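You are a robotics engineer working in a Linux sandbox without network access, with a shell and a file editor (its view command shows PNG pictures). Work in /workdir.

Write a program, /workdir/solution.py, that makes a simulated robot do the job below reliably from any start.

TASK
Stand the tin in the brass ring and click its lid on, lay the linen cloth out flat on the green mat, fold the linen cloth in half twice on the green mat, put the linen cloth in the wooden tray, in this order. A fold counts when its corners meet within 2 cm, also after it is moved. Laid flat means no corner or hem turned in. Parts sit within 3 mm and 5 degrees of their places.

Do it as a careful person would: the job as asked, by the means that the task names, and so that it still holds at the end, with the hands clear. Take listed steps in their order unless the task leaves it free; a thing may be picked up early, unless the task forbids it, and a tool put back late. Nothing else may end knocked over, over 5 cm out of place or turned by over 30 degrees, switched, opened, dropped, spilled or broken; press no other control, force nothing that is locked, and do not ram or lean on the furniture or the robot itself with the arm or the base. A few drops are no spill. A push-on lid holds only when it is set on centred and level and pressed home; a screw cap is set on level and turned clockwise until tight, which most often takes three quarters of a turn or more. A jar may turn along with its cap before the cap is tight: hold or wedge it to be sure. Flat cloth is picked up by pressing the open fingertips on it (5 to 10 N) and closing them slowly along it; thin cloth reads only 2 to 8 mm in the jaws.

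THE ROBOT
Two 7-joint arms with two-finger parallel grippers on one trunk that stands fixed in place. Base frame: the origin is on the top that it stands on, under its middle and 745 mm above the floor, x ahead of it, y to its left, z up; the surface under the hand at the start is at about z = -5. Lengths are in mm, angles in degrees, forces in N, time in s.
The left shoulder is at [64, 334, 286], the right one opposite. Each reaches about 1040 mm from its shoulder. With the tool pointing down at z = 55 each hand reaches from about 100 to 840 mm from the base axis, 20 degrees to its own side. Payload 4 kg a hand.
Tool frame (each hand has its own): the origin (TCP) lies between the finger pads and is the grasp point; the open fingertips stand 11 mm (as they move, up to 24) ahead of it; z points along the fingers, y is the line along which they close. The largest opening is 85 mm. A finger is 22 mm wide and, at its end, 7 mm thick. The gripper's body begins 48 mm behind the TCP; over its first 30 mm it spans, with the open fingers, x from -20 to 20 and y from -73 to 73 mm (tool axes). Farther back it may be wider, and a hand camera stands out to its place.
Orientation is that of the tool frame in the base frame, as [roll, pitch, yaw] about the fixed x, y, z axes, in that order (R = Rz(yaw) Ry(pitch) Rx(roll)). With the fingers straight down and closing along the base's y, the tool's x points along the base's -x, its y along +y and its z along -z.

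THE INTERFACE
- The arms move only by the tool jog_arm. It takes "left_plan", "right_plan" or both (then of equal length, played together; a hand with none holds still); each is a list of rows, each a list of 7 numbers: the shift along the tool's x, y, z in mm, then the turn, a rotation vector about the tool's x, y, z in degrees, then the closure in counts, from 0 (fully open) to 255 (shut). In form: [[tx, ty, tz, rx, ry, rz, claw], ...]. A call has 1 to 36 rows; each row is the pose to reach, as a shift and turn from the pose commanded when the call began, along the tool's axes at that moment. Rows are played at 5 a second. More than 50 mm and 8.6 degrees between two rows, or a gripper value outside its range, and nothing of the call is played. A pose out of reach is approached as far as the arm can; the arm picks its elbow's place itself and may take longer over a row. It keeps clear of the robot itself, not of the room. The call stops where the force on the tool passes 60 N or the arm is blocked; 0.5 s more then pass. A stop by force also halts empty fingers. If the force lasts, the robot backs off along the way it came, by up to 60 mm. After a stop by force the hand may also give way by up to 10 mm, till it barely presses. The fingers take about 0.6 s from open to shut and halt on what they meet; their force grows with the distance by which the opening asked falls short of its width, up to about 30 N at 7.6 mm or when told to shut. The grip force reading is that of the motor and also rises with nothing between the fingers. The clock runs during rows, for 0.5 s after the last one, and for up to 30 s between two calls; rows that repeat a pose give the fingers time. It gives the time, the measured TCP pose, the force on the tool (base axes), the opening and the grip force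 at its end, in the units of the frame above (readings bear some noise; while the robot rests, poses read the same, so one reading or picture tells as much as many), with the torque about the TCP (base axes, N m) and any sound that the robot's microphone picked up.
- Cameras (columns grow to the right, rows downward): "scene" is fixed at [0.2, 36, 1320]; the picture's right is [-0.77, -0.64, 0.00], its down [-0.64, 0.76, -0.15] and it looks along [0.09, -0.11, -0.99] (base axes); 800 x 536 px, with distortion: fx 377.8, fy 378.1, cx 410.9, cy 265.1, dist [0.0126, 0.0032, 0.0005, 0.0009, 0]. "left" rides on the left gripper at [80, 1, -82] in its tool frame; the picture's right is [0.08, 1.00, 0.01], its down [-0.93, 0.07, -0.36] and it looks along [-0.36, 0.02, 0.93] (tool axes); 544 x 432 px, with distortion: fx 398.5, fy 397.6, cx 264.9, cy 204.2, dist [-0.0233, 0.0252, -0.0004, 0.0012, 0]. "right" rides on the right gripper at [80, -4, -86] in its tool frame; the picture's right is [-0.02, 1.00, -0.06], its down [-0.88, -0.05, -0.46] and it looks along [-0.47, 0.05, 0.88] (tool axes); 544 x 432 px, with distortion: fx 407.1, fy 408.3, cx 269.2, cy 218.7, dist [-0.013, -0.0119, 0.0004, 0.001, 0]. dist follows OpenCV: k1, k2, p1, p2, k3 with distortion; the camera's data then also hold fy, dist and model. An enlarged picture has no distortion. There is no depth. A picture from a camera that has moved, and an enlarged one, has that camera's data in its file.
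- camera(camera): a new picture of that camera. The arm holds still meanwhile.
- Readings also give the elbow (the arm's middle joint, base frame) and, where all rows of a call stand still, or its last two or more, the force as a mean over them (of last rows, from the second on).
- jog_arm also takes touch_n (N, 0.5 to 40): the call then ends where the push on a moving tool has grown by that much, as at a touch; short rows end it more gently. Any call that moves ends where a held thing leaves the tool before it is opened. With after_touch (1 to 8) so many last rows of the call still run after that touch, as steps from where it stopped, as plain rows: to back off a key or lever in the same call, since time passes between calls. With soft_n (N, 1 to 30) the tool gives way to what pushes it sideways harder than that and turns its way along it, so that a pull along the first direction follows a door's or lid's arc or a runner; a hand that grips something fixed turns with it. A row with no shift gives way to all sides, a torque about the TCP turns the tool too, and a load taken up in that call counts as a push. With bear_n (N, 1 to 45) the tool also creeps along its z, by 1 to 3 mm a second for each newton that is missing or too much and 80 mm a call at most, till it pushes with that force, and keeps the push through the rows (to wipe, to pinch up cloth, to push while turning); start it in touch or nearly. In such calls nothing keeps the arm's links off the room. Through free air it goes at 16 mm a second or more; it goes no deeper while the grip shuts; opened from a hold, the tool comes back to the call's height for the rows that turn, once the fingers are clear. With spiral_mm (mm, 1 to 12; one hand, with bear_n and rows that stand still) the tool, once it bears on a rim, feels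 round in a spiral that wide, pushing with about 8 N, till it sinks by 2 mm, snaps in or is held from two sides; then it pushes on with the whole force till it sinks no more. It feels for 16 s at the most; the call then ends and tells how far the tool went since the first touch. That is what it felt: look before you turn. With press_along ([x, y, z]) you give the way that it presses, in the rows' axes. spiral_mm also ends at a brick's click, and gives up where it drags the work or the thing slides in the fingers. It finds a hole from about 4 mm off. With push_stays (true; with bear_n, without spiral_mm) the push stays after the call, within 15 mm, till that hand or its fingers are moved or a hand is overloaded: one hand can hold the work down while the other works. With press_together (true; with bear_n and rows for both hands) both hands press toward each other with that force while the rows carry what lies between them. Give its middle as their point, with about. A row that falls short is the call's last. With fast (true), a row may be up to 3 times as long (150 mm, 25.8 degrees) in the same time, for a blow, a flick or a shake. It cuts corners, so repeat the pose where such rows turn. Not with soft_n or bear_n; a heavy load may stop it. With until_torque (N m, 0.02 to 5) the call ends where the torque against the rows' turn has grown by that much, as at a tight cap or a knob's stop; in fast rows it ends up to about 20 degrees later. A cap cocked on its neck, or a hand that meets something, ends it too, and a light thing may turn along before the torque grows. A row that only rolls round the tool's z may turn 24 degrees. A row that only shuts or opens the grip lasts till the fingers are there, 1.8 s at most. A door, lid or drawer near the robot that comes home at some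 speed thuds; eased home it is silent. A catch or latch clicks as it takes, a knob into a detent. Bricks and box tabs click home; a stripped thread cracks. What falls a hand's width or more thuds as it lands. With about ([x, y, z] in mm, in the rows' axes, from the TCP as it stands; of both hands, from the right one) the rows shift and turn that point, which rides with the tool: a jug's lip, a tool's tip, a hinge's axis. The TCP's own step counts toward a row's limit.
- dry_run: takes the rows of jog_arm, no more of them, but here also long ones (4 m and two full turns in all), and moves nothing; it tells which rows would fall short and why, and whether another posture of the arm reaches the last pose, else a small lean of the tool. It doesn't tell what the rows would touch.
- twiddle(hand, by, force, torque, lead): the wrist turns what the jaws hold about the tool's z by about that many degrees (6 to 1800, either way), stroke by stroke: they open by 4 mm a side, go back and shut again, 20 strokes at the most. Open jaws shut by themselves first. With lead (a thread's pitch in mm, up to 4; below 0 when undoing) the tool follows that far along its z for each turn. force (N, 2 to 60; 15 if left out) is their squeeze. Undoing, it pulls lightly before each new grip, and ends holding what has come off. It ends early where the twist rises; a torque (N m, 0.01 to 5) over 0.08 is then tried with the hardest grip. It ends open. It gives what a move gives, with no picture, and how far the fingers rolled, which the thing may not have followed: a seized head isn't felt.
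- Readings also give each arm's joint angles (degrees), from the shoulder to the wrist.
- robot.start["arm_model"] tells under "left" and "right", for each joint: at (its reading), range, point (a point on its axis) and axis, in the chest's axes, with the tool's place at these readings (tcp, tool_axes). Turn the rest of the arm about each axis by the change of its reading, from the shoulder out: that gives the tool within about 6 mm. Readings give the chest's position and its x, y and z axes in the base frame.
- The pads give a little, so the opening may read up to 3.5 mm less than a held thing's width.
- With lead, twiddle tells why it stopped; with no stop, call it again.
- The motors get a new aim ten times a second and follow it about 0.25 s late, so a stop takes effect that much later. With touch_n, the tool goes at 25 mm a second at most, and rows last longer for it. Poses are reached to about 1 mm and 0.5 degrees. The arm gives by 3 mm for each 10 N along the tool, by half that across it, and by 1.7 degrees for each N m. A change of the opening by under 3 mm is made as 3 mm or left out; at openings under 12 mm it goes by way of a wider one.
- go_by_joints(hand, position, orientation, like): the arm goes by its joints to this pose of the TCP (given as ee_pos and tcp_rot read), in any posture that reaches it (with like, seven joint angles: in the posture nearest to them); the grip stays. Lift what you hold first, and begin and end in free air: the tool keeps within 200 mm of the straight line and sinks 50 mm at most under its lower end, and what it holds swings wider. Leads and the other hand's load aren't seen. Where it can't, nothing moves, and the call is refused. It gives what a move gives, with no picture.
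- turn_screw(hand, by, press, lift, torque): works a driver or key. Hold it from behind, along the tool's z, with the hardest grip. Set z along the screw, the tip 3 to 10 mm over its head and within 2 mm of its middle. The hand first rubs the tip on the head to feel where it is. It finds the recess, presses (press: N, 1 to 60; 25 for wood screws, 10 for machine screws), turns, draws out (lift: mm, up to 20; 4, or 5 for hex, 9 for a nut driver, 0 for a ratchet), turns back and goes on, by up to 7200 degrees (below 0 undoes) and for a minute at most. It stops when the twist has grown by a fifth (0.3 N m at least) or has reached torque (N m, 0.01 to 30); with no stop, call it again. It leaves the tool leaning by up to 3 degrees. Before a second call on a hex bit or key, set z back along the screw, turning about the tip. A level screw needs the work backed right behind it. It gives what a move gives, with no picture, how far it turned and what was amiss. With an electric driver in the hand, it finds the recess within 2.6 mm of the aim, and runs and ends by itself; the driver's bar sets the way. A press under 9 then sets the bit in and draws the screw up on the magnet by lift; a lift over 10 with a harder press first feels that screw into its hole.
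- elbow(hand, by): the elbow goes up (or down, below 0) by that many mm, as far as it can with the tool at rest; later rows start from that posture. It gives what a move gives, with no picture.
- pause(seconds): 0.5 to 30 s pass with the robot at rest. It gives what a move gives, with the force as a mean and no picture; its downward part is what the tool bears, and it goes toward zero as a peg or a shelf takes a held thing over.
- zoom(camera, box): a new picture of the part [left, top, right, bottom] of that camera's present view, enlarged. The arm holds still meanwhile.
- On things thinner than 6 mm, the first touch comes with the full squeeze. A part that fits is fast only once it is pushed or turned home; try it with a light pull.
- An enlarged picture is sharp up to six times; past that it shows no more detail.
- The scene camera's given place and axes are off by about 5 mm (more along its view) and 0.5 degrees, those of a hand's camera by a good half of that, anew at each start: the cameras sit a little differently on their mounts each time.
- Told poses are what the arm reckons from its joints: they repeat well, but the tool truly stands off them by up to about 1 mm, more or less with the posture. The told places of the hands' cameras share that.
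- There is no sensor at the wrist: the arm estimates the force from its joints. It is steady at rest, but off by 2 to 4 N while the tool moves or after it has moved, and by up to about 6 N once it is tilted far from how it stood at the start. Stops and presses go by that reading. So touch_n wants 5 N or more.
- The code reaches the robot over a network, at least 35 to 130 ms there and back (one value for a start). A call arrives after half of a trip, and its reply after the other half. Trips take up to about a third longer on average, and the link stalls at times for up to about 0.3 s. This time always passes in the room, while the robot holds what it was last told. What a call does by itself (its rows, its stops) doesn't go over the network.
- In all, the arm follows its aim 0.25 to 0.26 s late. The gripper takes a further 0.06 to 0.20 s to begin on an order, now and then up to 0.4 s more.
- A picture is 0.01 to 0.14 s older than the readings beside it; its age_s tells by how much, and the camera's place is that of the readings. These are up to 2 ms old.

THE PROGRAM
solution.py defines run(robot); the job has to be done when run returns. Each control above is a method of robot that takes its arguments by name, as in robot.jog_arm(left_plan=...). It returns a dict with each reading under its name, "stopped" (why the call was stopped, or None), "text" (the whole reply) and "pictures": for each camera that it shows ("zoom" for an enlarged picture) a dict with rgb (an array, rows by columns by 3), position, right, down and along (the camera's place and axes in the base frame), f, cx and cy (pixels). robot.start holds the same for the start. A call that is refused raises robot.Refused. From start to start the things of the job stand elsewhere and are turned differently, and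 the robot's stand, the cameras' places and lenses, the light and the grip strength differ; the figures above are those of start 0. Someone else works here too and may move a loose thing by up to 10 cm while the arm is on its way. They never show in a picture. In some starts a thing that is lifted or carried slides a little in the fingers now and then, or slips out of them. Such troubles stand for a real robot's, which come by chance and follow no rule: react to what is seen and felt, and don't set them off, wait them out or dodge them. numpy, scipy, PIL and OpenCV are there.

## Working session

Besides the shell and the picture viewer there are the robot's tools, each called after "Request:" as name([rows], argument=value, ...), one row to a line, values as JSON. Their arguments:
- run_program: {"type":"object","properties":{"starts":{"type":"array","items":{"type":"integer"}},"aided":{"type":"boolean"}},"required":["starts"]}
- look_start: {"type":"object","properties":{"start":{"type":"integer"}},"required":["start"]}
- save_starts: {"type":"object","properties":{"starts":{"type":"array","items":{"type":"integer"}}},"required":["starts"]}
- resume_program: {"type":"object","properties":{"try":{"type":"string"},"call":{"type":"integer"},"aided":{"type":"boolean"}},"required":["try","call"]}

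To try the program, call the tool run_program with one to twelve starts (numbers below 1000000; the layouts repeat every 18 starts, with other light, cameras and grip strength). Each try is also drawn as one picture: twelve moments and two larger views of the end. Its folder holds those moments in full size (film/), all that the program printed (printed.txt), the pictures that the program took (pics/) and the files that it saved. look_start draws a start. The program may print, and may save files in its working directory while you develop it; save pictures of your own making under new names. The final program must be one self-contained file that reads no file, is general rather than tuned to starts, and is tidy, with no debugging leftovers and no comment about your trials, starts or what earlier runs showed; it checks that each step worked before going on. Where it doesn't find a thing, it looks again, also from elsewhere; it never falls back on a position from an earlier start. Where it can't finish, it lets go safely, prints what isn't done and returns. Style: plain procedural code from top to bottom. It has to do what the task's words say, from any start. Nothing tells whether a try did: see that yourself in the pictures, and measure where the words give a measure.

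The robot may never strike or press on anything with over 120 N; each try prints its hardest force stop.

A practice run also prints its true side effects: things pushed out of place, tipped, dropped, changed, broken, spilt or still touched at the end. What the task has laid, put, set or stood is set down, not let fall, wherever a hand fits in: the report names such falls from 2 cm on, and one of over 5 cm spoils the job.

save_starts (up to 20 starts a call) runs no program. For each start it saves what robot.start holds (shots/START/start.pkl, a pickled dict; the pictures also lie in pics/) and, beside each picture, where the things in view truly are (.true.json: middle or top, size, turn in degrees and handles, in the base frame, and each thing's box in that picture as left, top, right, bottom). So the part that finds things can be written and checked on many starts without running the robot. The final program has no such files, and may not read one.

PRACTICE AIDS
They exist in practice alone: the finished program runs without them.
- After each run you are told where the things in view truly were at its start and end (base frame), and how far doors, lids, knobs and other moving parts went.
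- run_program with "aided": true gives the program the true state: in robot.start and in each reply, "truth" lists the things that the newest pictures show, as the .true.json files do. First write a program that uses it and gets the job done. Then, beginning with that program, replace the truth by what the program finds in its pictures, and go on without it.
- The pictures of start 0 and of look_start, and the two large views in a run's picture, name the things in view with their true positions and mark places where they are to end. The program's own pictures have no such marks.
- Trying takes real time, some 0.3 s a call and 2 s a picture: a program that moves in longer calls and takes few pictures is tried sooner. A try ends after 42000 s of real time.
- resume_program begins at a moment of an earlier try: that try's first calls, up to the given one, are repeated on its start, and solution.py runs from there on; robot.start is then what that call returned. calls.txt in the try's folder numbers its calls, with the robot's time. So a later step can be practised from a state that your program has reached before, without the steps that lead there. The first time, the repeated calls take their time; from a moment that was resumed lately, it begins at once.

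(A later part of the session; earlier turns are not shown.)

```bash
cd /workdir; cmp solution.py dev/solution_107.py && echo same; wc -l solution.py; for d in runs/107_start*; do echo "== $d"; ls $d | tr '\n' ' '; echo; cat $d/printed.txt | head -5; done; cat dev/g.py
```

```text
same
1927 solution.py
== runs/107_start1012
calls.txt film film.png pics printed.txt solution.py 
== runs/107_start1013
calls.txt film film.png pics printed.txt solution.py 
== runs/107_start1014
calls.txt film film.png pics printed.txt solution.py 
== runs/107_start1015
calls.txt film film.png pics printed.txt solution.py 
== runs/107_start1016
calls.txt film film.png pics printed.txt solution.py 
== runs/107_start1017
calls.txt film film.png pics printed.txt solution.py 
== runs/107_start1018
calls.txt film film.png pics printed.txt solution.py 
== runs/107_start1019
calls.txt film film.png pics printed.txt solution.py 
== runs/107_start1020
calls.txt film film.png pics printed.txt solution.py 
== runs/107_start1021
calls.txt film film.png pics printed.txt solution.py 
== runs/107_start1022
calls.txt film film.png pics printed.txt solution.py 
== runs/107_start1023
calls.txt film film.png pics printed.txt solution.py 
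import numpy as np,sys
for l in sys.stdin:
    if not l.strip(): continue
    s,c=l.split(None,1); P=np.array(eval(c)); D=P[:,None]-P
    print(s,'3D %.1f'%np.linalg.norm(D,axis=-1).max(),'2D %.1f'%np.linalg.norm(D[...,:2],axis=-1).max())
```

View /workdir/runs/107_start1016/film.png

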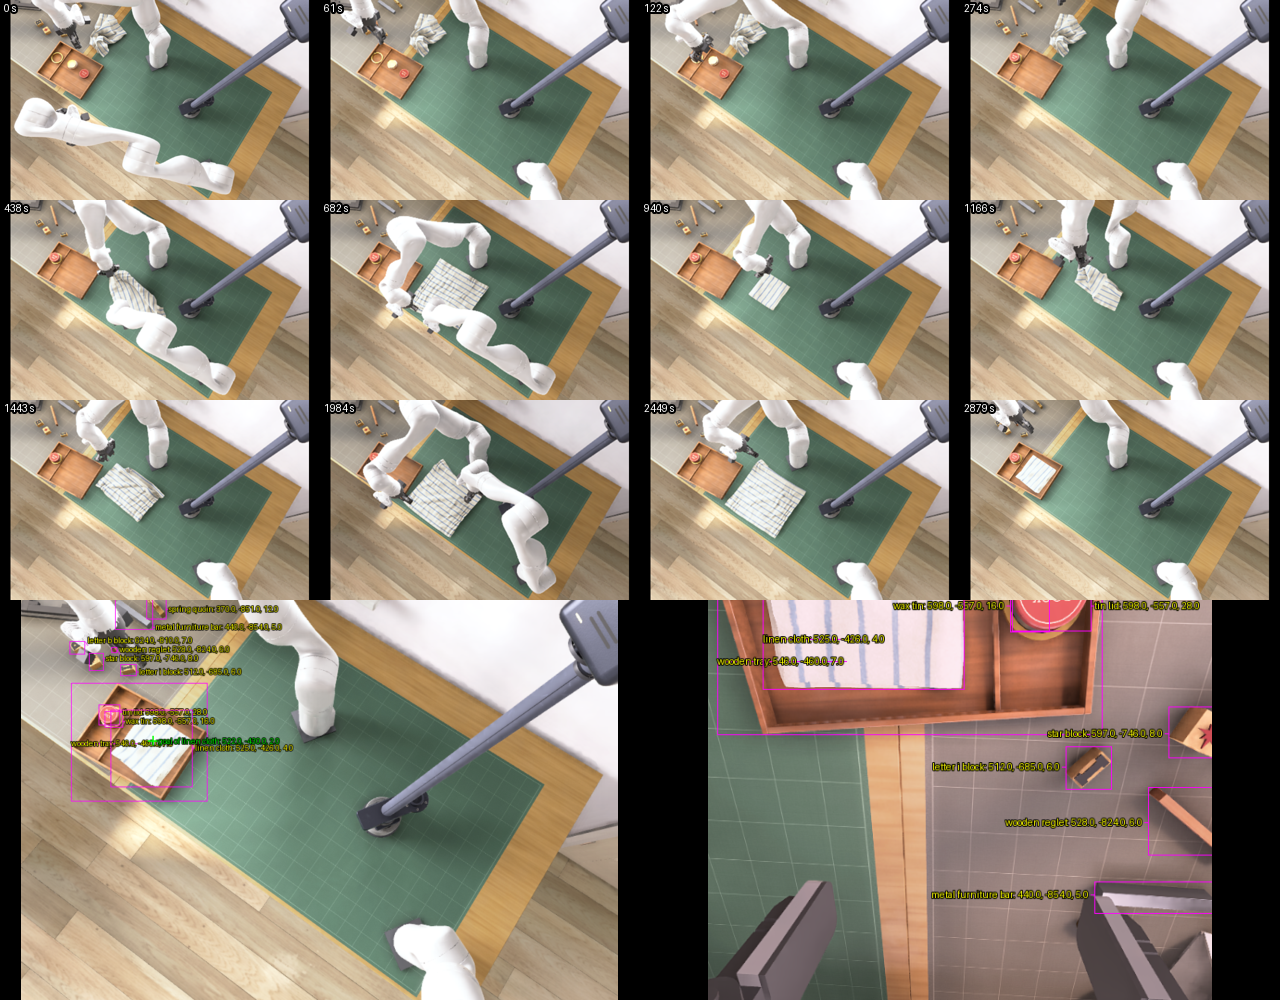

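```bash
cd /workdir; ls runs/107_start1016/film; ls runs/107_start1016/pics | tail -5; tail -5 runs/107_start1016/calls.txt | cut -c1-300; sed -n 1,60p solution.py
```

```text
00_0s.png
01_61s.png
02_122s.png
03_274s.png
04_438s.png
05_682s.png
06_940s.png
07_1166s.png
08_1443s.png
09_1984s.png
10_2449s.png
11_2879s.png
968_right.png
987_right.json
987_right.png
997_right.json
997_right.png
1013 2870.7 s camera
1014 2874.1 s go_by_joints
1015 2874.2 s camera
1016 2875.3 s jog_arm
1017 2878.7 s go_by_joints
"""Stand the tin in the ring and click its lid on, spread the cloth, fold it twice and lay it in the tray.

A pose is an array [x, y, z, yaw, lean x, lean y, claw] in the base frame. The lean is the way and the
angle by which the fingers point off the vertical; the jaws close across the direction of the yaw.
On the table, `u` runs along the mat away from the tray and `v` across it toward its free front edge.
"""
from contextlib import suppress
from itertools import permutations, product

import cv2
import numpy as np
from scipy import ndimage
from scipy.optimize import least_squares
from scipy.signal import find_peaks
from scipy.spatial.transform import Rotation

HANDS = ('left', 'right')
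FOOT = {'left': np.array([60., 330.]), 'right': np.array([60., -330.])}
SHOULDER_Z, UPPER_ARM, FOREARM, WRIST_TO_TCP = 286., 421., 314.5, 309.5
HAND_BALLS = np.array([[0, 0, -60, 48], [0, 35, -60, 32], [0, -35, -60, 32], [85, 0, -90, 32],
                       [55, 0, -160, 50], [0, 0, -250, 50]], float)

S = {}  # what is known at present about the robot and the table


class GiveUp(Exception):
    """A step could not be brought to its end."""


class Mishap(GiveUp):
    """A move failed, or the cloth slipped or came to lie badly. The work on the cloth can begin again after that."""


# ---------------------------------------------------------------- geometry

def length(v):
    return float(np.linalg.norm(v))


def unit(v):
    return np.asarray(v, float) / (length(v) + 1e-12)


def heading(v):
    return float(np.degrees(np.arctan2(v[1], v[0])))


def way(angle):
    return np.stack([np.cos(np.radians(angle)), np.sin(np.radians(angle))], -1)


def wrap(angle, period=360.):
    return (angle + period / 2) % period - period / 2


def cross(a, b):
    return a[..., 0] * b[..., 1] - a[..., 1] * b[..., 0]


def lifted(xy, z):
```

```bash
cd /workdir; cat > dev/ends.py <<'E'
import sys,glob,os,json,re
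from PIL import Image,ImageDraw
run=sys.argv[1]
ds=sorted(glob.glob(f'runs/{run}_start*'))
W,H=400,318
out=Image.new('RGB',(W*4,H*((len(ds)+3)//4)))
for i,d in enumerate(ds):
    fs=sorted(glob.glob(d+'/pics/*.png'),key=lambda f:int(os.path.basename(f).split('_')[0]))
    fs=[f for f in fs if 'scene' not in f and 'zoom' not in f]
    f=fs[-int(sys.argv[2])]
    im=Image.open(f).convert('RGB').resize((W,H))
    ImageDraw.Draw(im).text((4,4),d[-4:]+' '+os.path.basename(f),fill=(255,255,0))
    out.paste(im,(W*(i%4),H*(i//4)))
out.save('out/ends.png')
E
for d in runs/107_start1012 runs/107_start1016; do ls $d/pics/*.png | xargs -n1 basename | sort -n | tail -8 | tr '\n' ' '; echo; done; python3 dev/ends.py 107 3; tail -90 solution.py
```

```text
317_left.png 318_right.png 324_right.png 326_right.png 337_right.png 339_right.png 356_right.png 358_right.png 
1043_left.png 1044_right.png 1052_right.png 1054_right.png 1064_right.png 1066_right.png 1083_right.png 1085_right.png 
                for hand in HANDS}

    carry([lifting(.15, 55), lifting(.55, half - 10), lifting(1, half + 35)], 18)
    check_held()
    carry([laying(rim - 22, half + 40)], 20)
    end = min(half / 2, size[1] / 2 - 35 + flaps['left'])
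    carry([laying(rim - 22, half + 12), laying(rim + 15, half), laying(end - 30, 45, 1), laying(end, 25, 1),
           laying(end, TRAY_FLOOR + 6, 1)], 16)
    check_held()
    leaving = (0, 6, 9), (0, 6, 13), (0, 8, 13), (.3, 14, 13), (.7, 20, 13), (1, 26, 13), (1, 48, 13)
    play({hand: [laying(end + on * max(flaps[hand] - 18, 0), TRAY_FLOOR + up, 1, max(opening(hand), 4) + gap)[hand]
                 for on, up, gap in leaving] for hand in HANDS})
    play(in_step([{hand: changed(hand, pose(hand)[:2] + S['u'] * 45 - S['v'] * 30, rise=90) for hand in HANDS}], 25, 7))
    park('left')
    cloth = find_cloth_in_bay(look_at(bay, 360))
    folded_ends(cloth, True, NEAT)
    if cloth['hidden'].mean() > .2:
        raise Mishap('the cloth lies on the tray\'s rim')
    check_open_corner(cloth, S['u'] + S['v'], find_cloth_in_bay)
    park('right')


def fold_flat(corners):
    middle = fold_once(corners)
    rear, front = fold_again(*set_at_edge(middle))
    front, overhangs = slide_to_edge(rear, front)
    survey_tray('lid on the tin')
    put_in_tray(front, overhangs)


def fold_and_put_away():
    """Fold the cloth and put it in the tray. If it comes out badly, begin again."""
    while True:
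        corners = lay_flat()
        try:
            return fold_flat(corners)
        except Mishap:
            put_down()


# ---------------------------------------------------------------- the whole job

def wake_up(robot):
    S.update({'robot': robot, 'reply': robot.start, 'z0': 0., 'mount error': np.zeros(6), 'heard': '', 'calls': 0,
              'claw': {hand: claw(robot.start[hand + '_width']) for hand in HANDS},
              'pressed': {hand: 0 for hand in HANDS},
              'dice': np.random.default_rng(0), 'fetches': 0, 'crumpled': [], 'clearest': {}, 'snags': []})
    q = pose('right')
    S['mount'] = reframed(robot.start['pictures']['right'], -tool_axes(q).T @ q[:3], tool_axes(q).T)


def survey():
    survey_mat()
    calibrate_camera()
    survey_tray('ring')
    survey_edges()


def deal_with_cloth():
    survey_tray('lid on the tin')
    S['work'] = max((corners_of(*S['tray']) @ S['u']).max() + 195, FOOT['right'] @ S['u'] - 50)
    feel_table_edge()
    fold_and_put_away()


def let_go_safely():
    """Set down what is still held and take both hands up."""
    if 'work' in S:
        put_down()
    for hand in HANDS:
        if claw(opening(hand) - 5) < S['claw'][hand]:
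            touch_down(hand, changed(hand, height=15))
            play({hand: [changed(hand, opening=opening(hand) + 16)] * 2})
        rise(hand)


def run(robot):
    wake_up(robot)
    steps = [(survey, 'finding the mat, the tray and the ring'),
             (stand_tin_in_ring, 'standing the tin in the ring'),
             (click_lid_on, 'clicking the lid on'),
             (deal_with_cloth, 'laying the cloth flat, folding it twice and putting it in the tray')]
    try:
        while steps:
            steps[0][0]()
            steps.pop(0)
    except (GiveUp, robot.Refused) as reason:
        print('Stopped: %s. Not done: %s.' % (reason, '; '.join(name for _, name in steps)))
        with suppress(GiveUp, robot.Refused):
            let_go_safely()
```

View /workdir/out/ends.png

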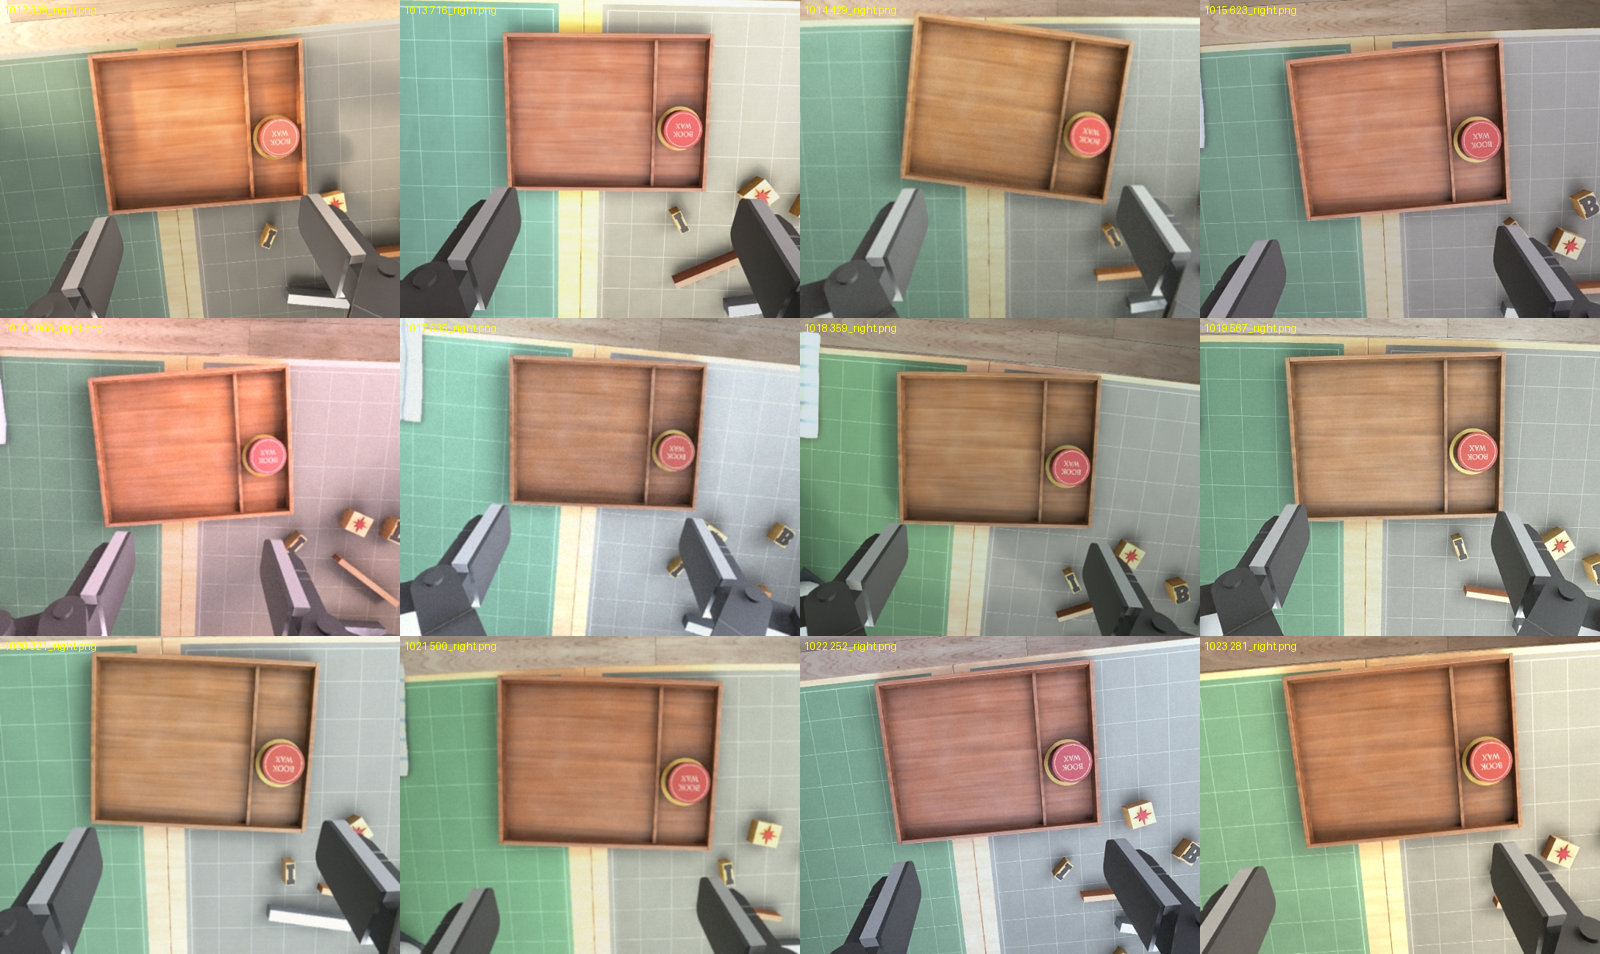

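```bash
cd /workdir; python3 dev/ends.py 107 2
```

```text
(no output)
```

View /workdir/out/ends.png

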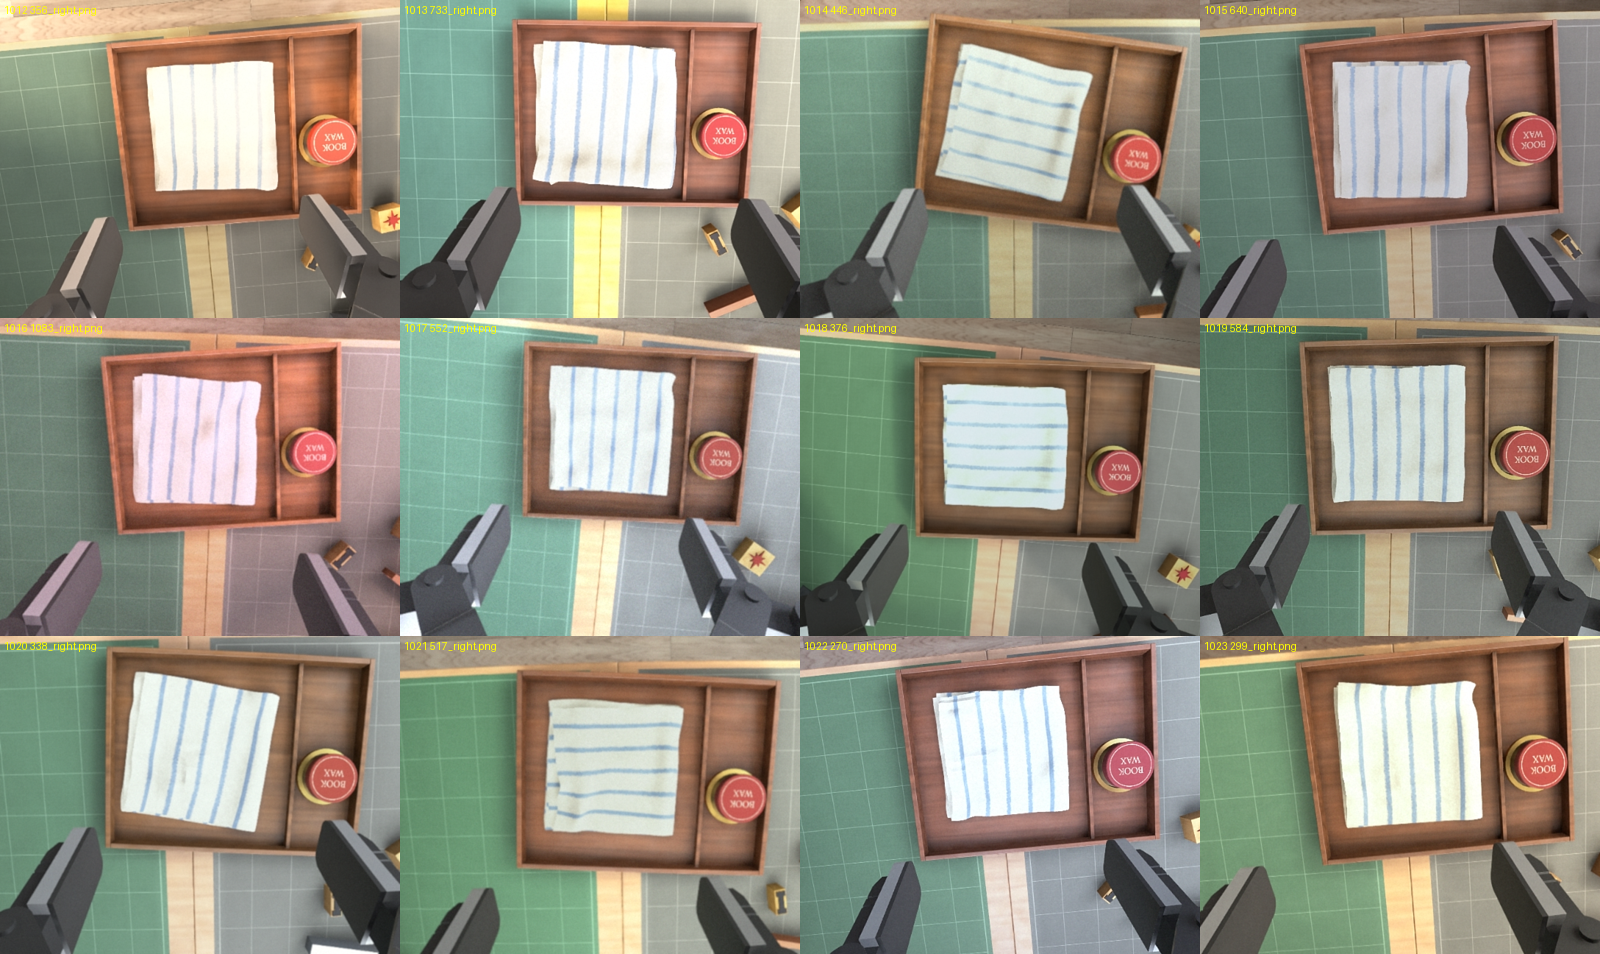

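Request:
run_program(starts=[1024,1025,1026,1027,1028,1029,1030,1031,1032,1033,1034,1035])

```text
start 1024: the program ran to its end; ended at 737 s after 272 calls; force stops 0; side effects: none; picture: runs/108_start1024/film.png
truly, at the start (base frame, mm): wooden tray middle [658.0, -556.0, 3.0], turned 125.0 degrees; wax tin middle [636.0, -577.0, 12.0], turned 125.0 degrees; tin lid middle [595.0, -501.0, 3.0], turned 125.0 degrees; linen cloth middle [443.0, -681.0, 11.0], its own corners [[457.0, -765.0, -7.0], [475.0, -554.0, -9.0], [439.0, -618.0, -9.0], [463.0, -734.0, -9.0]], 25% lying open; green mat top [127.0, -156.0, -9.0], turned 125.0 degrees; wooden tray top [636.0, -524.0, -3.0], turned 125.0 degrees; letter i block middle [528.0, -686.0, 2.0], turned 136.0 degrees; star block middle [592.0, -784.0, 3.0], turned 109.0 degrees; spring quoin middle [408.0, -848.0, 8.0], turned 72.0 degrees; wooden reglet middle [553.0, -828.0, 0.0], turned 112.0 degrees; metal furniture bar middle [493.0, -852.0, 1.0], turned 120.0 degrees; letter b block middle [661.0, -817.0, 2.0], turned 145.0 degrees
truly, at the end (base frame, mm): wooden tray middle [658.0, -556.0, 3.0], turned 125.0 degrees; wax tin middle [702.0, -657.0, 12.0], turned 129.0 degrees; tin lid middle [702.0, -657.0, 24.0], turned 124.0 degrees; linen cloth middle [633.0, -518.0, -1.0], its own corners [[653.0, -412.0, -2.0], [653.0, -407.0, -3.0], [656.0, -411.0, 4.0], [655.0, -408.0, 3.0]], 25% lying open; green mat top [127.0, -156.0, -9.0], turned 125.0 degrees; wooden tray top [636.0, -524.0, -3.0], turned 125.0 degrees; letter i block middle [528.0, -686.0, 2.0], turned 136.0 degrees; star block middle [592.0, -784.0, 3.0], turned 109.0 degrees; wooden reglet middle [553.0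, -828.0, 0.0], turned 112.0 degrees; spring quoin middle [408.0, -848.0, 8.0], turned 72.0 degrees; metal furniture bar middle [493.0, -852.0, 1.0], turned 120.0 degrees; letter b block middle [661.0, -817.0, 2.0], turned 145.0 degrees

start 1025: the program ran to its end; ended at 3569 s after 1326 calls; force stops 0; side effects: none; picture: runs/108_start1025/film.png
truly, at the start (base frame, mm): wooden tray middle [558.0, -339.0, 8.0], turned 97.0 degrees; wax tin middle [530.0, -347.0, 16.0], turned 97.0 degrees; tin lid middle [529.0, -266.0, 8.0], turned 97.0 degrees; linen cloth middle [250.0, -366.0, 13.0], its own corners [[288.0, -373.0, -3.0], [365.0, -292.0, 9.0], [125.0, -330.0, -3.0], [171.0, -448.0, -3.0]], 29% lying open; wooden tray top [553.0, -303.0, 2.0], turned 97.0 degrees; star block middle [501.0, -634.0, 8.0], turned 142.0 degrees; letter i block middle [409.0, -547.0, 8.0], turned 110.0 degrees; wooden reglet middle [385.0, -665.0, 6.0], turned 86.0 degrees; letter b block middle [437.0, -705.0, 7.0], turned 108.0 degrees; metal furniture bar middle [311.0, -607.0, 6.0], turned 95.0 degrees; spring quoin middle [230.0, -630.0, 12.0], turned 75.0 degrees; type chase middle [454.0, -876.0, 7.0], turned 91.0 degrees
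truly, at the end (base frame, mm): wooden tray middle [558.0, -339.0, 8.0], turned 97.0 degrees; wax tin middle [552.0, -444.0, 16.0], turned 97.0 degrees; tin lid middle [552.0, -444.0, 27.0], turned 76.0 degrees; linen cloth middle [557.0, -295.0, 6.0], its own corners [[631.0, -214.0, 5.0], [632.0, -210.0, 8.0], [631.0, -209.0, 9.0], [629.0, -220.0, 20.0]], 25% lying open; green mat top [240.0, 153.0, -4.0], turned 102.0 degrees; wooden tray top [553.0, -303.0, 2.0], turned 97.0 degrees; wooden reglet middle [385.0, -665.0, 6.0], turned 86.0 degrees; letter b block middle [437.0, -705.0, 7.0], turned 108.0 degrees; metal furniture bar middle [311.0, -607.0, 6.0], turned 95.0 degrees; spring quoin middle [230.0, -630.0, 12.0], turned 75.0 degrees; letter i block middle [409.0, -547.0, 8.0], turned 110.0 degrees; star block middle [501.0, -634.0, 8.0], turned 142.0 degrees; type chase middle [454.0, -876.0, 7.0], turned 91.0 degrees; bookplate leaflet middle [182.0, -940.0, 135.0], turned 87.0 degrees

start 1026: the program ran to its end; ended at 990 s after 379 calls; force stops 0; side effects: none; picture: runs/108_start1026/film.png
truly, at the start (base frame, mm): wooden tray middle [666.0, -292.0, 7.0], turned 144.0 degrees; wax tin middle [653.0, -318.0, 16.0], turned 144.0 degrees; tin lid middle [590.0, -261.0, 7.0], turned 144.0 degrees; linen cloth middle [444.0, -433.0, 14.0], its own corners [[457.0, -403.0, -5.0], [445.0, -303.0, 8.0], [365.0, -499.0, -5.0], [478.0, -511.0, -5.0]], 28% lying open; green mat top [101.0, -75.0, -5.0], turned 139.0 degrees; wooden tray top [635.0, -269.0, 1.0], turned 144.0 degrees; spring quoin middle [606.0, -728.0, 12.0], turned 87.0 degrees; metal furniture bar middle [660.0, -664.0, 6.0], turned 141.0 degrees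; wooden reglet middle [666.0, -614.0, 6.0], turned 139.0 degrees; letter i block middle [655.0, -537.0, 6.0], turned 164.0 degrees; star block middle [728.0, -530.0, 6.0], turned 172.0 degrees; third window handle middle [336.0, -955.0, 581.0], turned to 0.0 degrees (shut 0.0, open 90.0)
truly, at the end (base frame, mm): wooden tray middle [670.0, -286.0, 7.0], turned 145.0 degrees; wax tin middle [746.0, -364.0, 16.0], turned 160.0 degrees; tin lid middle [746.0, -364.0, 27.0], turned 144.0 degrees; linen cloth middle [650.0, -252.0, 5.0], its own corners [[626.0, -144.0, 5.0], [625.0, -151.0, 7.0], [626.0, -145.0, 7.0], [620.0, -138.0, 10.0]], 26% lying open; green mat top [101.0, -75.0, -5.0], turned 139.0 degrees; wooden tray top [639.0, -264.0, 1.0], turned 145.0 degrees; letter i block middle [655.0, -537.0, 6.0], turned 164.0 degrees; wooden reglet middle [666.0, -614.0, 6.0], turned 139.0 degrees; star block middle [728.0, -530.0, 6.0], turned 172.0 degrees; metal furniture bar middle [660.0, -664.0, 6.0], turned 141.0 degrees; spring quoin middle [606.0, -728.0, 12.0], turned 87.0 degrees; letter b block middle [808.0, -588.0, 6.0], turned 155.0 degrees
truly, parts that move: third window handle turns from 0 (shut) to 90 (open) degrees: 0 at the start, 0 to 0 on the way, 0 at the end

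start 1027: the program ran to its end; ended at 2526 s after 919 calls; force stops 0; side effects: none; picture: runs/108_start1027/film.png
truly, at the start (base frame, mm): wooden tray middle [588.0, -295.0, 5.0], turned 134.0 degrees; wax tin middle [569.0, -322.0, 15.0], turned 134.0 degrees; tin lid middle [515.0, -250.0, 5.0], turned 134.0 degrees; linen cloth middle [436.0, -510.0, 15.0], its own corners [[452.0, -484.0, -7.0], [451.0, -386.0, -3.0], [346.0, -565.0, -7.0], [467.0, -601.0, 3.0]], 27% lying open; green mat top [59.0, -36.0, -7.0], turned 134.0 degrees; wooden tray top [559.0, -265.0, -1.0], turned 134.0 degrees; letter i block middle [555.0, -537.0, 4.0], turned 110.0 degrees; spring quoin middle [434.0, -676.0, 10.0], turned 157.0 degrees; metal furniture bar middle [499.0, -657.0, 3.0], turned 127.0 degrees; wooden reglet middle [590.0, -638.0, 3.0], turned 151.0 degrees
truly, at the end (base frame, mm): wooden tray middle [588.0, -295.0, 5.0], turned 134.0 degrees; wax tin middle [653.0, -392.0, 15.0], turned 134.0 degrees; tin lid middle [653.0, -392.0, 27.0], turned 133.0 degrees; linen cloth middle [566.0, -258.0, 4.0], its own corners [[568.0, -146.0, 0.0], [576.0, -147.0, 7.0], [578.0, -151.0, 8.0], [567.0, -149.0, -1.0]], 25% lying open; green mat top [59.0, -36.0, -7.0], turned 134.0 degrees; wooden tray top [560.0, -265.0, -1.0], turned 134.0 degrees; letter i block middle [555.0, -537.0, 4.0], turned 110.0 degrees; metal furniture bar middle [499.0, -657.0, 3.0], turned 127.0 degrees; star block middle [653.0, -540.0, 3.0], turned 112.0 degrees; wooden reglet middle [590.0, -638.0, 3.0], turned 151.0 degrees; spring quoin middle [434.0, -676.0, 10.0], turned 157.0 degrees; letter b block middle [705.0, -620.0, 4.0], turned 158.0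 degrees; type chase middle [703.0, -791.0, 5.0], turned 146.0 degrees

start 1028: the program ran to its end; ended at 823 s after 306 calls; force stops 0; side effects: none; picture: runs/108_start1028/film.png
truly, at the start (base frame, mm): wooden tray middle [629.0, -328.0, 6.0], turned 125.0 degrees; wax tin middle [607.0, -351.0, 16.0], turned 125.0 degrees; tin lid middle [564.0, -272.0, 6.0], turned 125.0 degrees; linen cloth middle [490.0, -532.0, 14.0], its own corners [[518.0, -520.0, -6.0], [517.0, -413.0, 9.0], [377.0, -574.0, -6.0], [512.0, -599.0, -6.0]], 25% lying open; green mat top [139.0, -99.0, -7.0], turned 132.0 degrees; wooden tray top [605.0, -294.0, 0.0], turned 125.0 degrees; letter i block middle [626.0, -632.0, 4.0], turned 113.0 degrees; metal furniture bar middle [547.0, -702.0, 4.0], turned 148.0 degrees; star block middle [716.0, -613.0, 5.0], turned 105.0 degrees
truly, at the end (base frame, mm): wooden tray middle [629.0, -328.0, 6.0], turned 125.0 degrees; wax tin middle [678.0, -433.0, 16.0], turned 125.0 degrees; tin lid middle [678.0, -433.0, 28.0], turned 125.0 degrees; linen cloth middle [607.0, -280.0, 2.0], its own corners [[635.0, -181.0, 7.0], [638.0, -174.0, 0.0], [639.0, -174.0, 1.0], [635.0, -171.0, 1.0]], 26% lying open; green mat top [139.0, -99.0, -7.0], turned 132.0 degrees; wooden tray top [606.0, -294.0, 0.0], turned 125.0 degrees; letter i block middle [626.0, -632.0, 4.0], turned 113.0 degrees; metal furniture bar middle [547.0, -702.0, 4.0], turned 148.0 degrees; star block middle [716.0, -613.0, 5.0], turned 105.0 degrees; wooden reglet middle [659.0, -722.0, 3.0], turned 111.0 degrees; spring quoin middle [534.0, -799.0, 11.0], turned 86.0 degrees; letter b block middle [749.0, -675.0, 5.0], turned 112.0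 degrees

start 1029: the program ran to its end; ended at 721 s after 273 calls; force stops 0; side effects: none; picture: runs/108_start1029/film.png
truly, at the start (base frame, mm): wooden tray middle [683.0, -161.0, 8.0], turned 149.0 degrees; wax tin middle [672.0, -189.0, 17.0], turned 149.0 degrees; tin lid middle [604.0, -136.0, 8.0], turned 149.0 degrees; linen cloth middle [493.0, -361.0, 17.0], its own corners [[508.0, -340.0, -4.0], [500.0, -236.0, 10.0], [395.0, -400.0, -4.0], [558.0, -458.0, -4.0]], 27% lying open; green mat top [123.0, -26.0, -4.0], turned 145.0 degrees; wooden tray top [650.0, -141.0, 2.0], turned 149.0 degrees
truly, at the end (base frame, mm): wooden tray middle [683.0, -161.0, 8.0], turned 149.0 degrees; tin lid middle [765.0, -234.0, 29.0], turned 149.0 degrees; linen cloth middle [667.0, -126.0, 4.0], its own corners [[644.0, -23.0, 5.0], [633.0, -18.0, 2.0], [636.0, -19.0, 4.0], [629.0, -19.0, 4.0]], 26% lying open; green mat top [123.0, -26.0, -4.0], turned 145.0 degrees; wooden tray top [650.0, -141.0, 2.0], turned 149.0 degrees; letter i block middle [726.0, -385.0, 7.0], turned 137.0 degrees; wooden reglet middle [724.0, -490.0, 5.0], turned 164.0 degrees; star block middle [781.0, -446.0, 7.0], turned 145.0 degrees; metal furniture bar middle [745.0, -566.0, 6.0], turned 147.0 degrees; spring quoin middle [674.0, -645.0, 13.0], turned 141.0 degrees; letter b block middle [867.0, -473.0, 7.0], turned 119.0 degrees

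start 1030: the program ran to its end; ended at 1224 s after 454 calls; force stops 0; side effects: none; picture: runs/108_start1030/film.png
truly, at the start (base frame, mm): wooden tray middle [644.0, -445.0, 6.0], turned 128.0 degrees; wax tin middle [623.0, -469.0, 16.0], turned 128.0 degrees; tin lid middle [576.0, -392.0, 6.0], turned 128.0 degrees; linen cloth middle [450.0, -635.0, 16.0], its own corners [[475.0, -615.0, -6.0], [486.0, -520.0, 1.0], [343.0, -680.0, -6.0], [489.0, -713.0, -6.0]], 25% lying open; green mat top [128.0, -130.0, -6.0], turned 129.0 degrees; wooden tray top [619.0, -413.0, 0.0], turned 128.0 degrees; letter i block middle [558.0, -634.0, 5.0], turned 102.0 degrees
truly, at the end (base frame, mm): wooden tray middle [644.0, -445.0, 6.0], turned 128.0 degrees; wax tin middle [699.0, -548.0, 16.0], turned 129.0 degrees; tin lid middle [699.0, -548.0, 28.0], turned 128.0 degrees; linen cloth middle [618.0, -403.0, 3.0], its own corners [[639.0, -304.0, 12.0], [640.0, -294.0, 0.0], [640.0, -292.0, 5.0], [636.0, -296.0, 5.0]], 26% lying open; green mat top [128.0, -130.0, -6.0], turned 129.0 degrees; wooden tray top [619.0, -413.0, 0.0], turned 128.0 degrees; letter i block middle [558.0, -634.0, 5.0], turned 102.0 degrees; star block middle [663.0, -690.0, 4.0], turned 137.0 degrees; metal furniture bar middle [517.0, -777.0, 4.0], turned 118.0 degrees; wooden reglet middle [627.0, -798.0, 4.0], turned 130.0 degrees; spring quoin middle [460.0, -862.0, 10.0], turned 130.0 degrees; letter b block middle [721.0, -819.0, 5.0], turned 104.0 degrees

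start 1031: the program ran to its end; ended at 3839 s after 1319 calls; force stops 0; side effects: none; picture: runs/108_start1031/film.png
truly, at the start (base frame, mm): wooden tray middle [606.0, -463.0, 4.0], turned 131.0 degrees; wax tin middle [588.0, -484.0, 12.0], turned 131.0 degrees; tin lid middle [543.0, -418.0, 4.0], turned 131.0 degrees; linen cloth middle [386.0, -656.0, 11.0], its own corners [[420.0, -635.0, -7.0], [411.0, -532.0, 19.0], [271.0, -677.0, -7.0], [414.0, -756.0, -7.0]], 27% lying open; green mat top [107.0, -165.0, -7.0], turned 130.0 degrees; wooden tray top [583.0, -436.0, -1.0], turned 131.0 degrees; letter i block middle [561.0, -643.0, 5.0], turned 159.0 degrees; wooden reglet middle [545.0, -733.0, 3.0], turned 156.0 degrees; star block middle [664.0, -702.0, 5.0], turned 172.0 degrees; metal furniture bar middle [556.0, -835.0, 3.0], turned 139.0 degrees; letter b block middle [696.0, -769.0, 5.0], turned 106.0 degrees; spring quoin middle [537.0, -893.0, 11.0], turned 145.0 degrees
truly, at the end (base frame, mm): wooden tray middle [606.0, -458.0, 4.0], turned 130.0 degrees; wax tin middle [655.0, -546.0, 12.0], turned 144.0 degrees; tin lid middle [655.0, -546.0, 23.0], turned 131.0 degrees; linen cloth middle [582.0, -427.0, 1.0], its own corners [[591.0, -316.0, -1.0], [588.0, -314.0, 5.0], [591.0, -315.0, 5.0], [594.0, -319.0, 5.0]], 27% lying open; green mat top [107.0, -165.0, -7.0], turned 130.0 degrees; wooden tray top [583.0, -430.0, -1.0], turned 130.0 degrees; letter i block middle [561.0, -643.0, 5.0], turned 159.0 degrees; wooden reglet middle [545.0, -733.0, 3.0], turned 156.0 degrees; star block middle [664.0, -702.0, 5.0], turned 172.0 degrees; metal furniture bar middle [556.0, -835.0, 3.0], turned 139.0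 degrees; letter b block middle [696.0, -769.0, 5.0], turned 106.0 degrees; spring quoin middle [537.0, -893.0, 11.0], turned 145.0 degrees

start 1032: the program ran to its end; ended at 3045 s after 1133 calls; force stops 0; side effects: none; picture: runs/108_start1032/film.png
truly, at the start (base frame, mm): wooden tray middle [743.0, -280.0, 4.0], turned 138.0 degrees; wax tin middle [726.0, -307.0, 13.0], turned 138.0 degrees; tin lid middle [669.0, -240.0, 4.0], turned 138.0 degrees; linen cloth middle [573.0, -529.0, 10.0], its own corners [[606.0, -514.0, -8.0], [633.0, -403.0, 8.0], [483.0, -568.0, -8.0], [584.0, -673.0, -8.0]], 30% lying open; green mat top [176.0, -103.0, -8.0], turned 142.0 degrees; wooden tray top [714.0, -254.0, -2.0], turned 138.0 degrees
truly, at the end (base frame, mm): wooden tray middle [743.0, -280.0, 4.0], turned 138.0 degrees; tin lid middle [810.0, -370.0, 26.0], turned 115.0 degrees; linen cloth middle [746.0, -245.0, 1.0], its own corners [[738.0, -132.0, 6.0], [744.0, -137.0, 5.0], [735.0, -134.0, -1.0], [734.0, -132.0, 5.0]], 26% lying open; green mat top [176.0, -103.0, -8.0], turned 142.0 degrees; wooden tray top [714.0, -254.0, -2.0], turned 138.0 degrees; letter i block middle [749.0, -516.0, 4.0], turned 172.0 degrees; wooden reglet middle [749.0, -591.0, 2.0], turned 148.0 degrees; star block middle [806.0, -513.0, 4.0], turned -166.0 degrees; spring quoin middle [683.0, -696.0, 9.0], turned 113.0 degrees; metal furniture bar middle [756.0, -660.0, 2.0], turned 150.0 degrees

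start 1033: the program ran to its end; ended at 736 s after 283 calls; force stops 0; side effects: none; picture: runs/108_start1033/film.png
truly, at the start (base frame, mm): wooden tray middle [578.0, -338.0, 10.0], turned 135.0 degrees; wax tin middle [560.0, -363.0, 19.0], turned 135.0 degrees; tin lid middle [508.0, -296.0, 10.0], turned 135.0 degrees; linen cloth middle [355.0, -462.0, 21.0], its own corners [[385.0, -455.0, -1.0], [392.0, -357.0, -1.0], [260.0, -506.0, -1.0], [355.0, -572.0, -1.0]], 27% lying open; green mat top [57.0, -70.0, -2.0], turned 132.0 degrees; wooden tray top [551.0, -311.0, 4.0], turned 135.0 degrees; letter i block middle [577.0, -566.0, 9.0], turned 169.0 degrees; metal furniture bar middle [500.0, -695.0, 8.0], turned 121.0 degrees; wooden reglet middle [560.0, -661.0, 8.0], turned 144.0 degrees; star block middle [604.0, -628.0, 9.0], turned 132.0 degrees; spring quoin middle [438.0, -757.0, 16.0], turned 88.0 degrees
truly, at the end (base frame, mm): wooden tray middle [578.0, -338.0, 10.0], turned 135.0 degrees; wax tin middle [640.0, -428.0, 19.0], turned 135.0 degrees; tin lid middle [640.0, -428.0, 31.0], turned 102.0 degrees; linen cloth middle [550.0, -303.0, 8.0], its own corners [[568.0, -199.0, 8.0], [559.0, -193.0, 5.0], [556.0, -196.0, 11.0], [553.0, -187.0, 11.0]], 26% lying open; green mat top [57.0, -70.0, -2.0], turned 132.0 degrees; wooden tray top [551.0, -311.0, 4.0], turned 135.0 degrees; letter i block middle [577.0, -566.0, 9.0], turned 169.0 degrees; star block middle [604.0, -628.0, 9.0], turned 132.0 degrees; wooden reglet middle [560.0, -661.0, 8.0], turned 144.0 degrees; metal furniture bar middle [500.0, -695.0, 8.0], turned 121.0 degrees; letter b block middle [674.0, -620.0, 10.0], turned 157.0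 degrees; spring quoin middle [438.0, -757.0, 16.0], turned 88.0 degrees

start 1034: the program ran to its end; ended at 1402 s after 506 calls; force stops 0; side effects: none; picture: runs/108_start1034/film.png
truly, at the start (base frame, mm): wooden tray middle [542.0, -462.0, 7.0], turned 127.0 degrees; wax tin middle [521.0, -484.0, 16.0], turned 127.0 degrees; tin lid middle [478.0, -411.0, 7.0], turned 127.0 degrees; linen cloth middle [301.0, -586.0, 16.0], its own corners [[329.0, -569.0, -4.0], [347.0, -467.0, 3.0], [199.0, -608.0, -4.0], [257.0, -715.0, -4.0]], 31% lying open; green mat top [81.0, -131.0, -5.0], turned 123.0 degrees; wooden tray top [518.0, -432.0, 2.0], turned 127.0 degrees; letter i block middle [512.0, -685.0, 6.0], turned 83.0 degrees; star block middle [597.0, -746.0, 8.0], turned 101.0 degrees; wooden reglet middle [528.0, -824.0, 6.0], turned 87.0 degrees; metal furniture bar middle [440.0, -854.0, 5.0], turned 121.0 degrees; spring quoin middle [370.0, -851.0, 12.0], turned 109.0 degrees; letter b block middle [624.0, -810.0, 7.0], turned 102.0 degrees
truly, at the end (base frame, mm): wooden tray middle [542.0, -462.0, 7.0], turned 127.0 degrees; wax tin middle [592.0, -560.0, 16.0], turned 127.0 degrees; tin lid middle [592.0, -560.0, 28.0], turned 128.0 degrees; linen cloth middle [520.0, -421.0, 5.0], its own corners [[546.0, -312.0, 6.0], [555.0, -316.0, 16.0], [553.0, -321.0, 15.0], [546.0, -312.0, 5.0]], 26% lying open; green mat top [81.0, -131.0, -5.0], turned 123.0 degrees; wooden tray top [519.0, -432.0, 2.0], turned 127.0 degrees; letter i block middle [512.0, -685.0, 6.0], turned 83.0 degrees; star block middle [597.0, -746.0, 8.0], turned 101.0 degrees; wooden reglet middle [528.0, -824.0, 6.0], turned 87.0 degrees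; metal furniture bar middle [440.0, -854.0, 5.0], turned 121.0 degrees; letter b block middle [624.0, -810.0, 7.0], turned 102.0 degrees; spring quoin middle [370.0, -851.0, 12.0], turned 109.0 degrees

start 1035: the program ran to its end; ended at 718 s after 255 calls; force stops 0; side effects: none; picture: runs/108_start1035/film.png
truly, at the start (base frame, mm): wooden tray middle [582.0, -451.0, 11.0], turned 124.0 degrees; wax tin middle [560.0, -472.0, 20.0], turned 124.0 degrees; tin lid middle [521.0, -396.0, 11.0], turned 124.0 degrees; linen cloth middle [359.0, -578.0, 18.0], its own corners [[376.0, -556.0, -1.0], [399.0, -478.0, -1.0], [245.0, -593.0, -1.0], [384.0, -677.0, -1.0]], 26% lying open; green mat top [123.0, -92.0, -1.0], turned 121.0 degrees; wooden tray top [561.0, -419.0, 5.0], turned 124.0 degrees; letter i block middle [476.0, -680.0, 10.0], turned 83.0 degrees; star block middle [549.0, -692.0, 10.0], turned 92.0 degrees; wooden reglet middle [507.0, -782.0, 10.0], turned 116.0 degrees; metal furniture bar middle [422.0, -813.0, 10.0], turned 107.0 degrees; letter b block middle [625.0, -787.0, 10.0], turned 94.0 degrees
truly, at the end (base frame, mm): wooden tray middle [583.0, -451.0, 11.0], turned 124.0 degrees; wax tin middle [626.0, -551.0, 20.0], turned 124.0 degrees; tin lid middle [626.0, -551.0, 32.0], turned 123.0 degrees; linen cloth middle [567.0, -411.0, 8.0], its own corners [[588.0, -307.0, 5.0], [589.0, -297.0, 7.0], [586.0, -299.0, 9.0], [586.0, -303.0, 11.0]], 26% lying open; green mat top [123.0, -92.0, -1.0], turned 121.0 degrees; wooden tray top [561.0, -419.0, 5.0], turned 124.0 degrees; letter i block middle [476.0, -680.0, 10.0], turned 83.0 degrees; star block middle [549.0, -692.0, 10.0], turned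 92.0 degrees; wooden reglet middle [507.0, -782.0, 10.0], turned 116.0 degrees; metal furniture bar middle [422.0, -813.0, 10.0], turned 107.0 degrees; letter b block middle [625.0, -787.0, 10.0], turned 94.0 degrees; spring quoin middle [363.0, -858.0, 17.0], turned 81.0 degrees
```

```bash
cd /workdir; python3 dev/g.py <<'E'
1024 [[653.0, -412.0, -2.0], [653.0, -407.0, -3.0], [656.0, -411.0, 4.0], [655.0, -408.0, 3.0]]
1025 [[631.0, -214.0, 5.0], [632.0, -210.0, 8.0], [631.0, -209.0, 9.0], [629.0, -220.0, 20.0]]
1026 [[626.0, -144.0, 5.0], [625.0, -151.0, 7.0], [626.0, -145.0, 7.0], [620.0, -138.0, 10.0]]
1027 [[568.0, -146.0, 0.0], [576.0, -147.0, 7.0], [578.0, -151.0, 8.0], [567.0, -149.0, -1.0]]
1028 [[635.0, -181.0, 7.0], [638.0, -174.0, 0.0], [639.0, -174.0, 1.0], [635.0, -171.0, 1.0]]
1029 [[644.0, -23.0, 5.0], [633.0, -18.0, 2.0], [636.0, -19.0, 4.0], [629.0, -19.0, 4.0]]
1030 [[639.0, -304.0, 12.0], [640.0, -294.0, 0.0], [640.0, -292.0, 5.0], [636.0, -296.0, 5.0]]
1031 [[591.0, -316.0, -1.0], [588.0, -314.0, 5.0], [591.0, -315.0, 5.0], [594.0, -319.0, 5.0]]
1032 [[738.0, -132.0, 6.0], [744.0, -137.0, 5.0], [735.0, -134.0, -1.0], [734.0, -132.0, 5.0]]
1033 [[568.0, -199.0, 8.0], [559.0, -193.0, 5.0], [556.0, -196.0, 11.0], [553.0, -187.0, 11.0]]
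1034 [[546.0, -312.0, 6.0], [555.0, -316.0, 16.0], [553.0, -321.0, 15.0], [546.0, -312.0, 5.0]]
1035 [[588.0, -307.0, 5.0], [589.0, -297.0, 7.0], [586.0, -299.0, 9.0], [586.0, -303.0, 11.0]]
E
wc -c runs/108_start*/printed.txt | tail -13; cut -d' ' -f4- runs/10[78]_start*/calls.txt | sed 's/[0-9.]\+/N/g' | sort | uniq -c | sort -rn | head -20; python3 dev/ends.py 108 2; cmp solution.py runs/108_start1035/solution.py && echo same
```

```text
1024 3D 8.6 2D 5.0
1025 3D 16.3 2D 11.2
1026 3D 14.2 2D 13.9
1027 3D 14.4 2D 11.2
1028 3D 11.7 2D 10.0
1029 3D 15.6 2D 15.5
1030 3D 15.7 2D 12.0
1031 3D 7.8 2D 7.8
1032 3D 11.2 2D 11.2
1033 3D 19.4 2D 19.2
1034 3D 15.2 2D 11.4
1035 3D 10.2 2D 10.0
0 runs/108_start1024/printed.txt
0 runs/108_start1025/printed.txt
0 runs/108_start1026/printed.txt
0 runs/108_start1027/printed.txt
0 runs/108_start1028/printed.txt
0 runs/108_start1029/printed.txt
0 runs/108_start1030/printed.txt
0 runs/108_start1031/printed.txt
0 runs/108_start1032/printed.txt
0 runs/108_start1033/printed.txt
0 runs/108_start1034/printed.txt
0 runs/108_start1035/printed.txt
0 total
   7478 jog_arm
   3861 go_by_joints
   1698 camera
same
```

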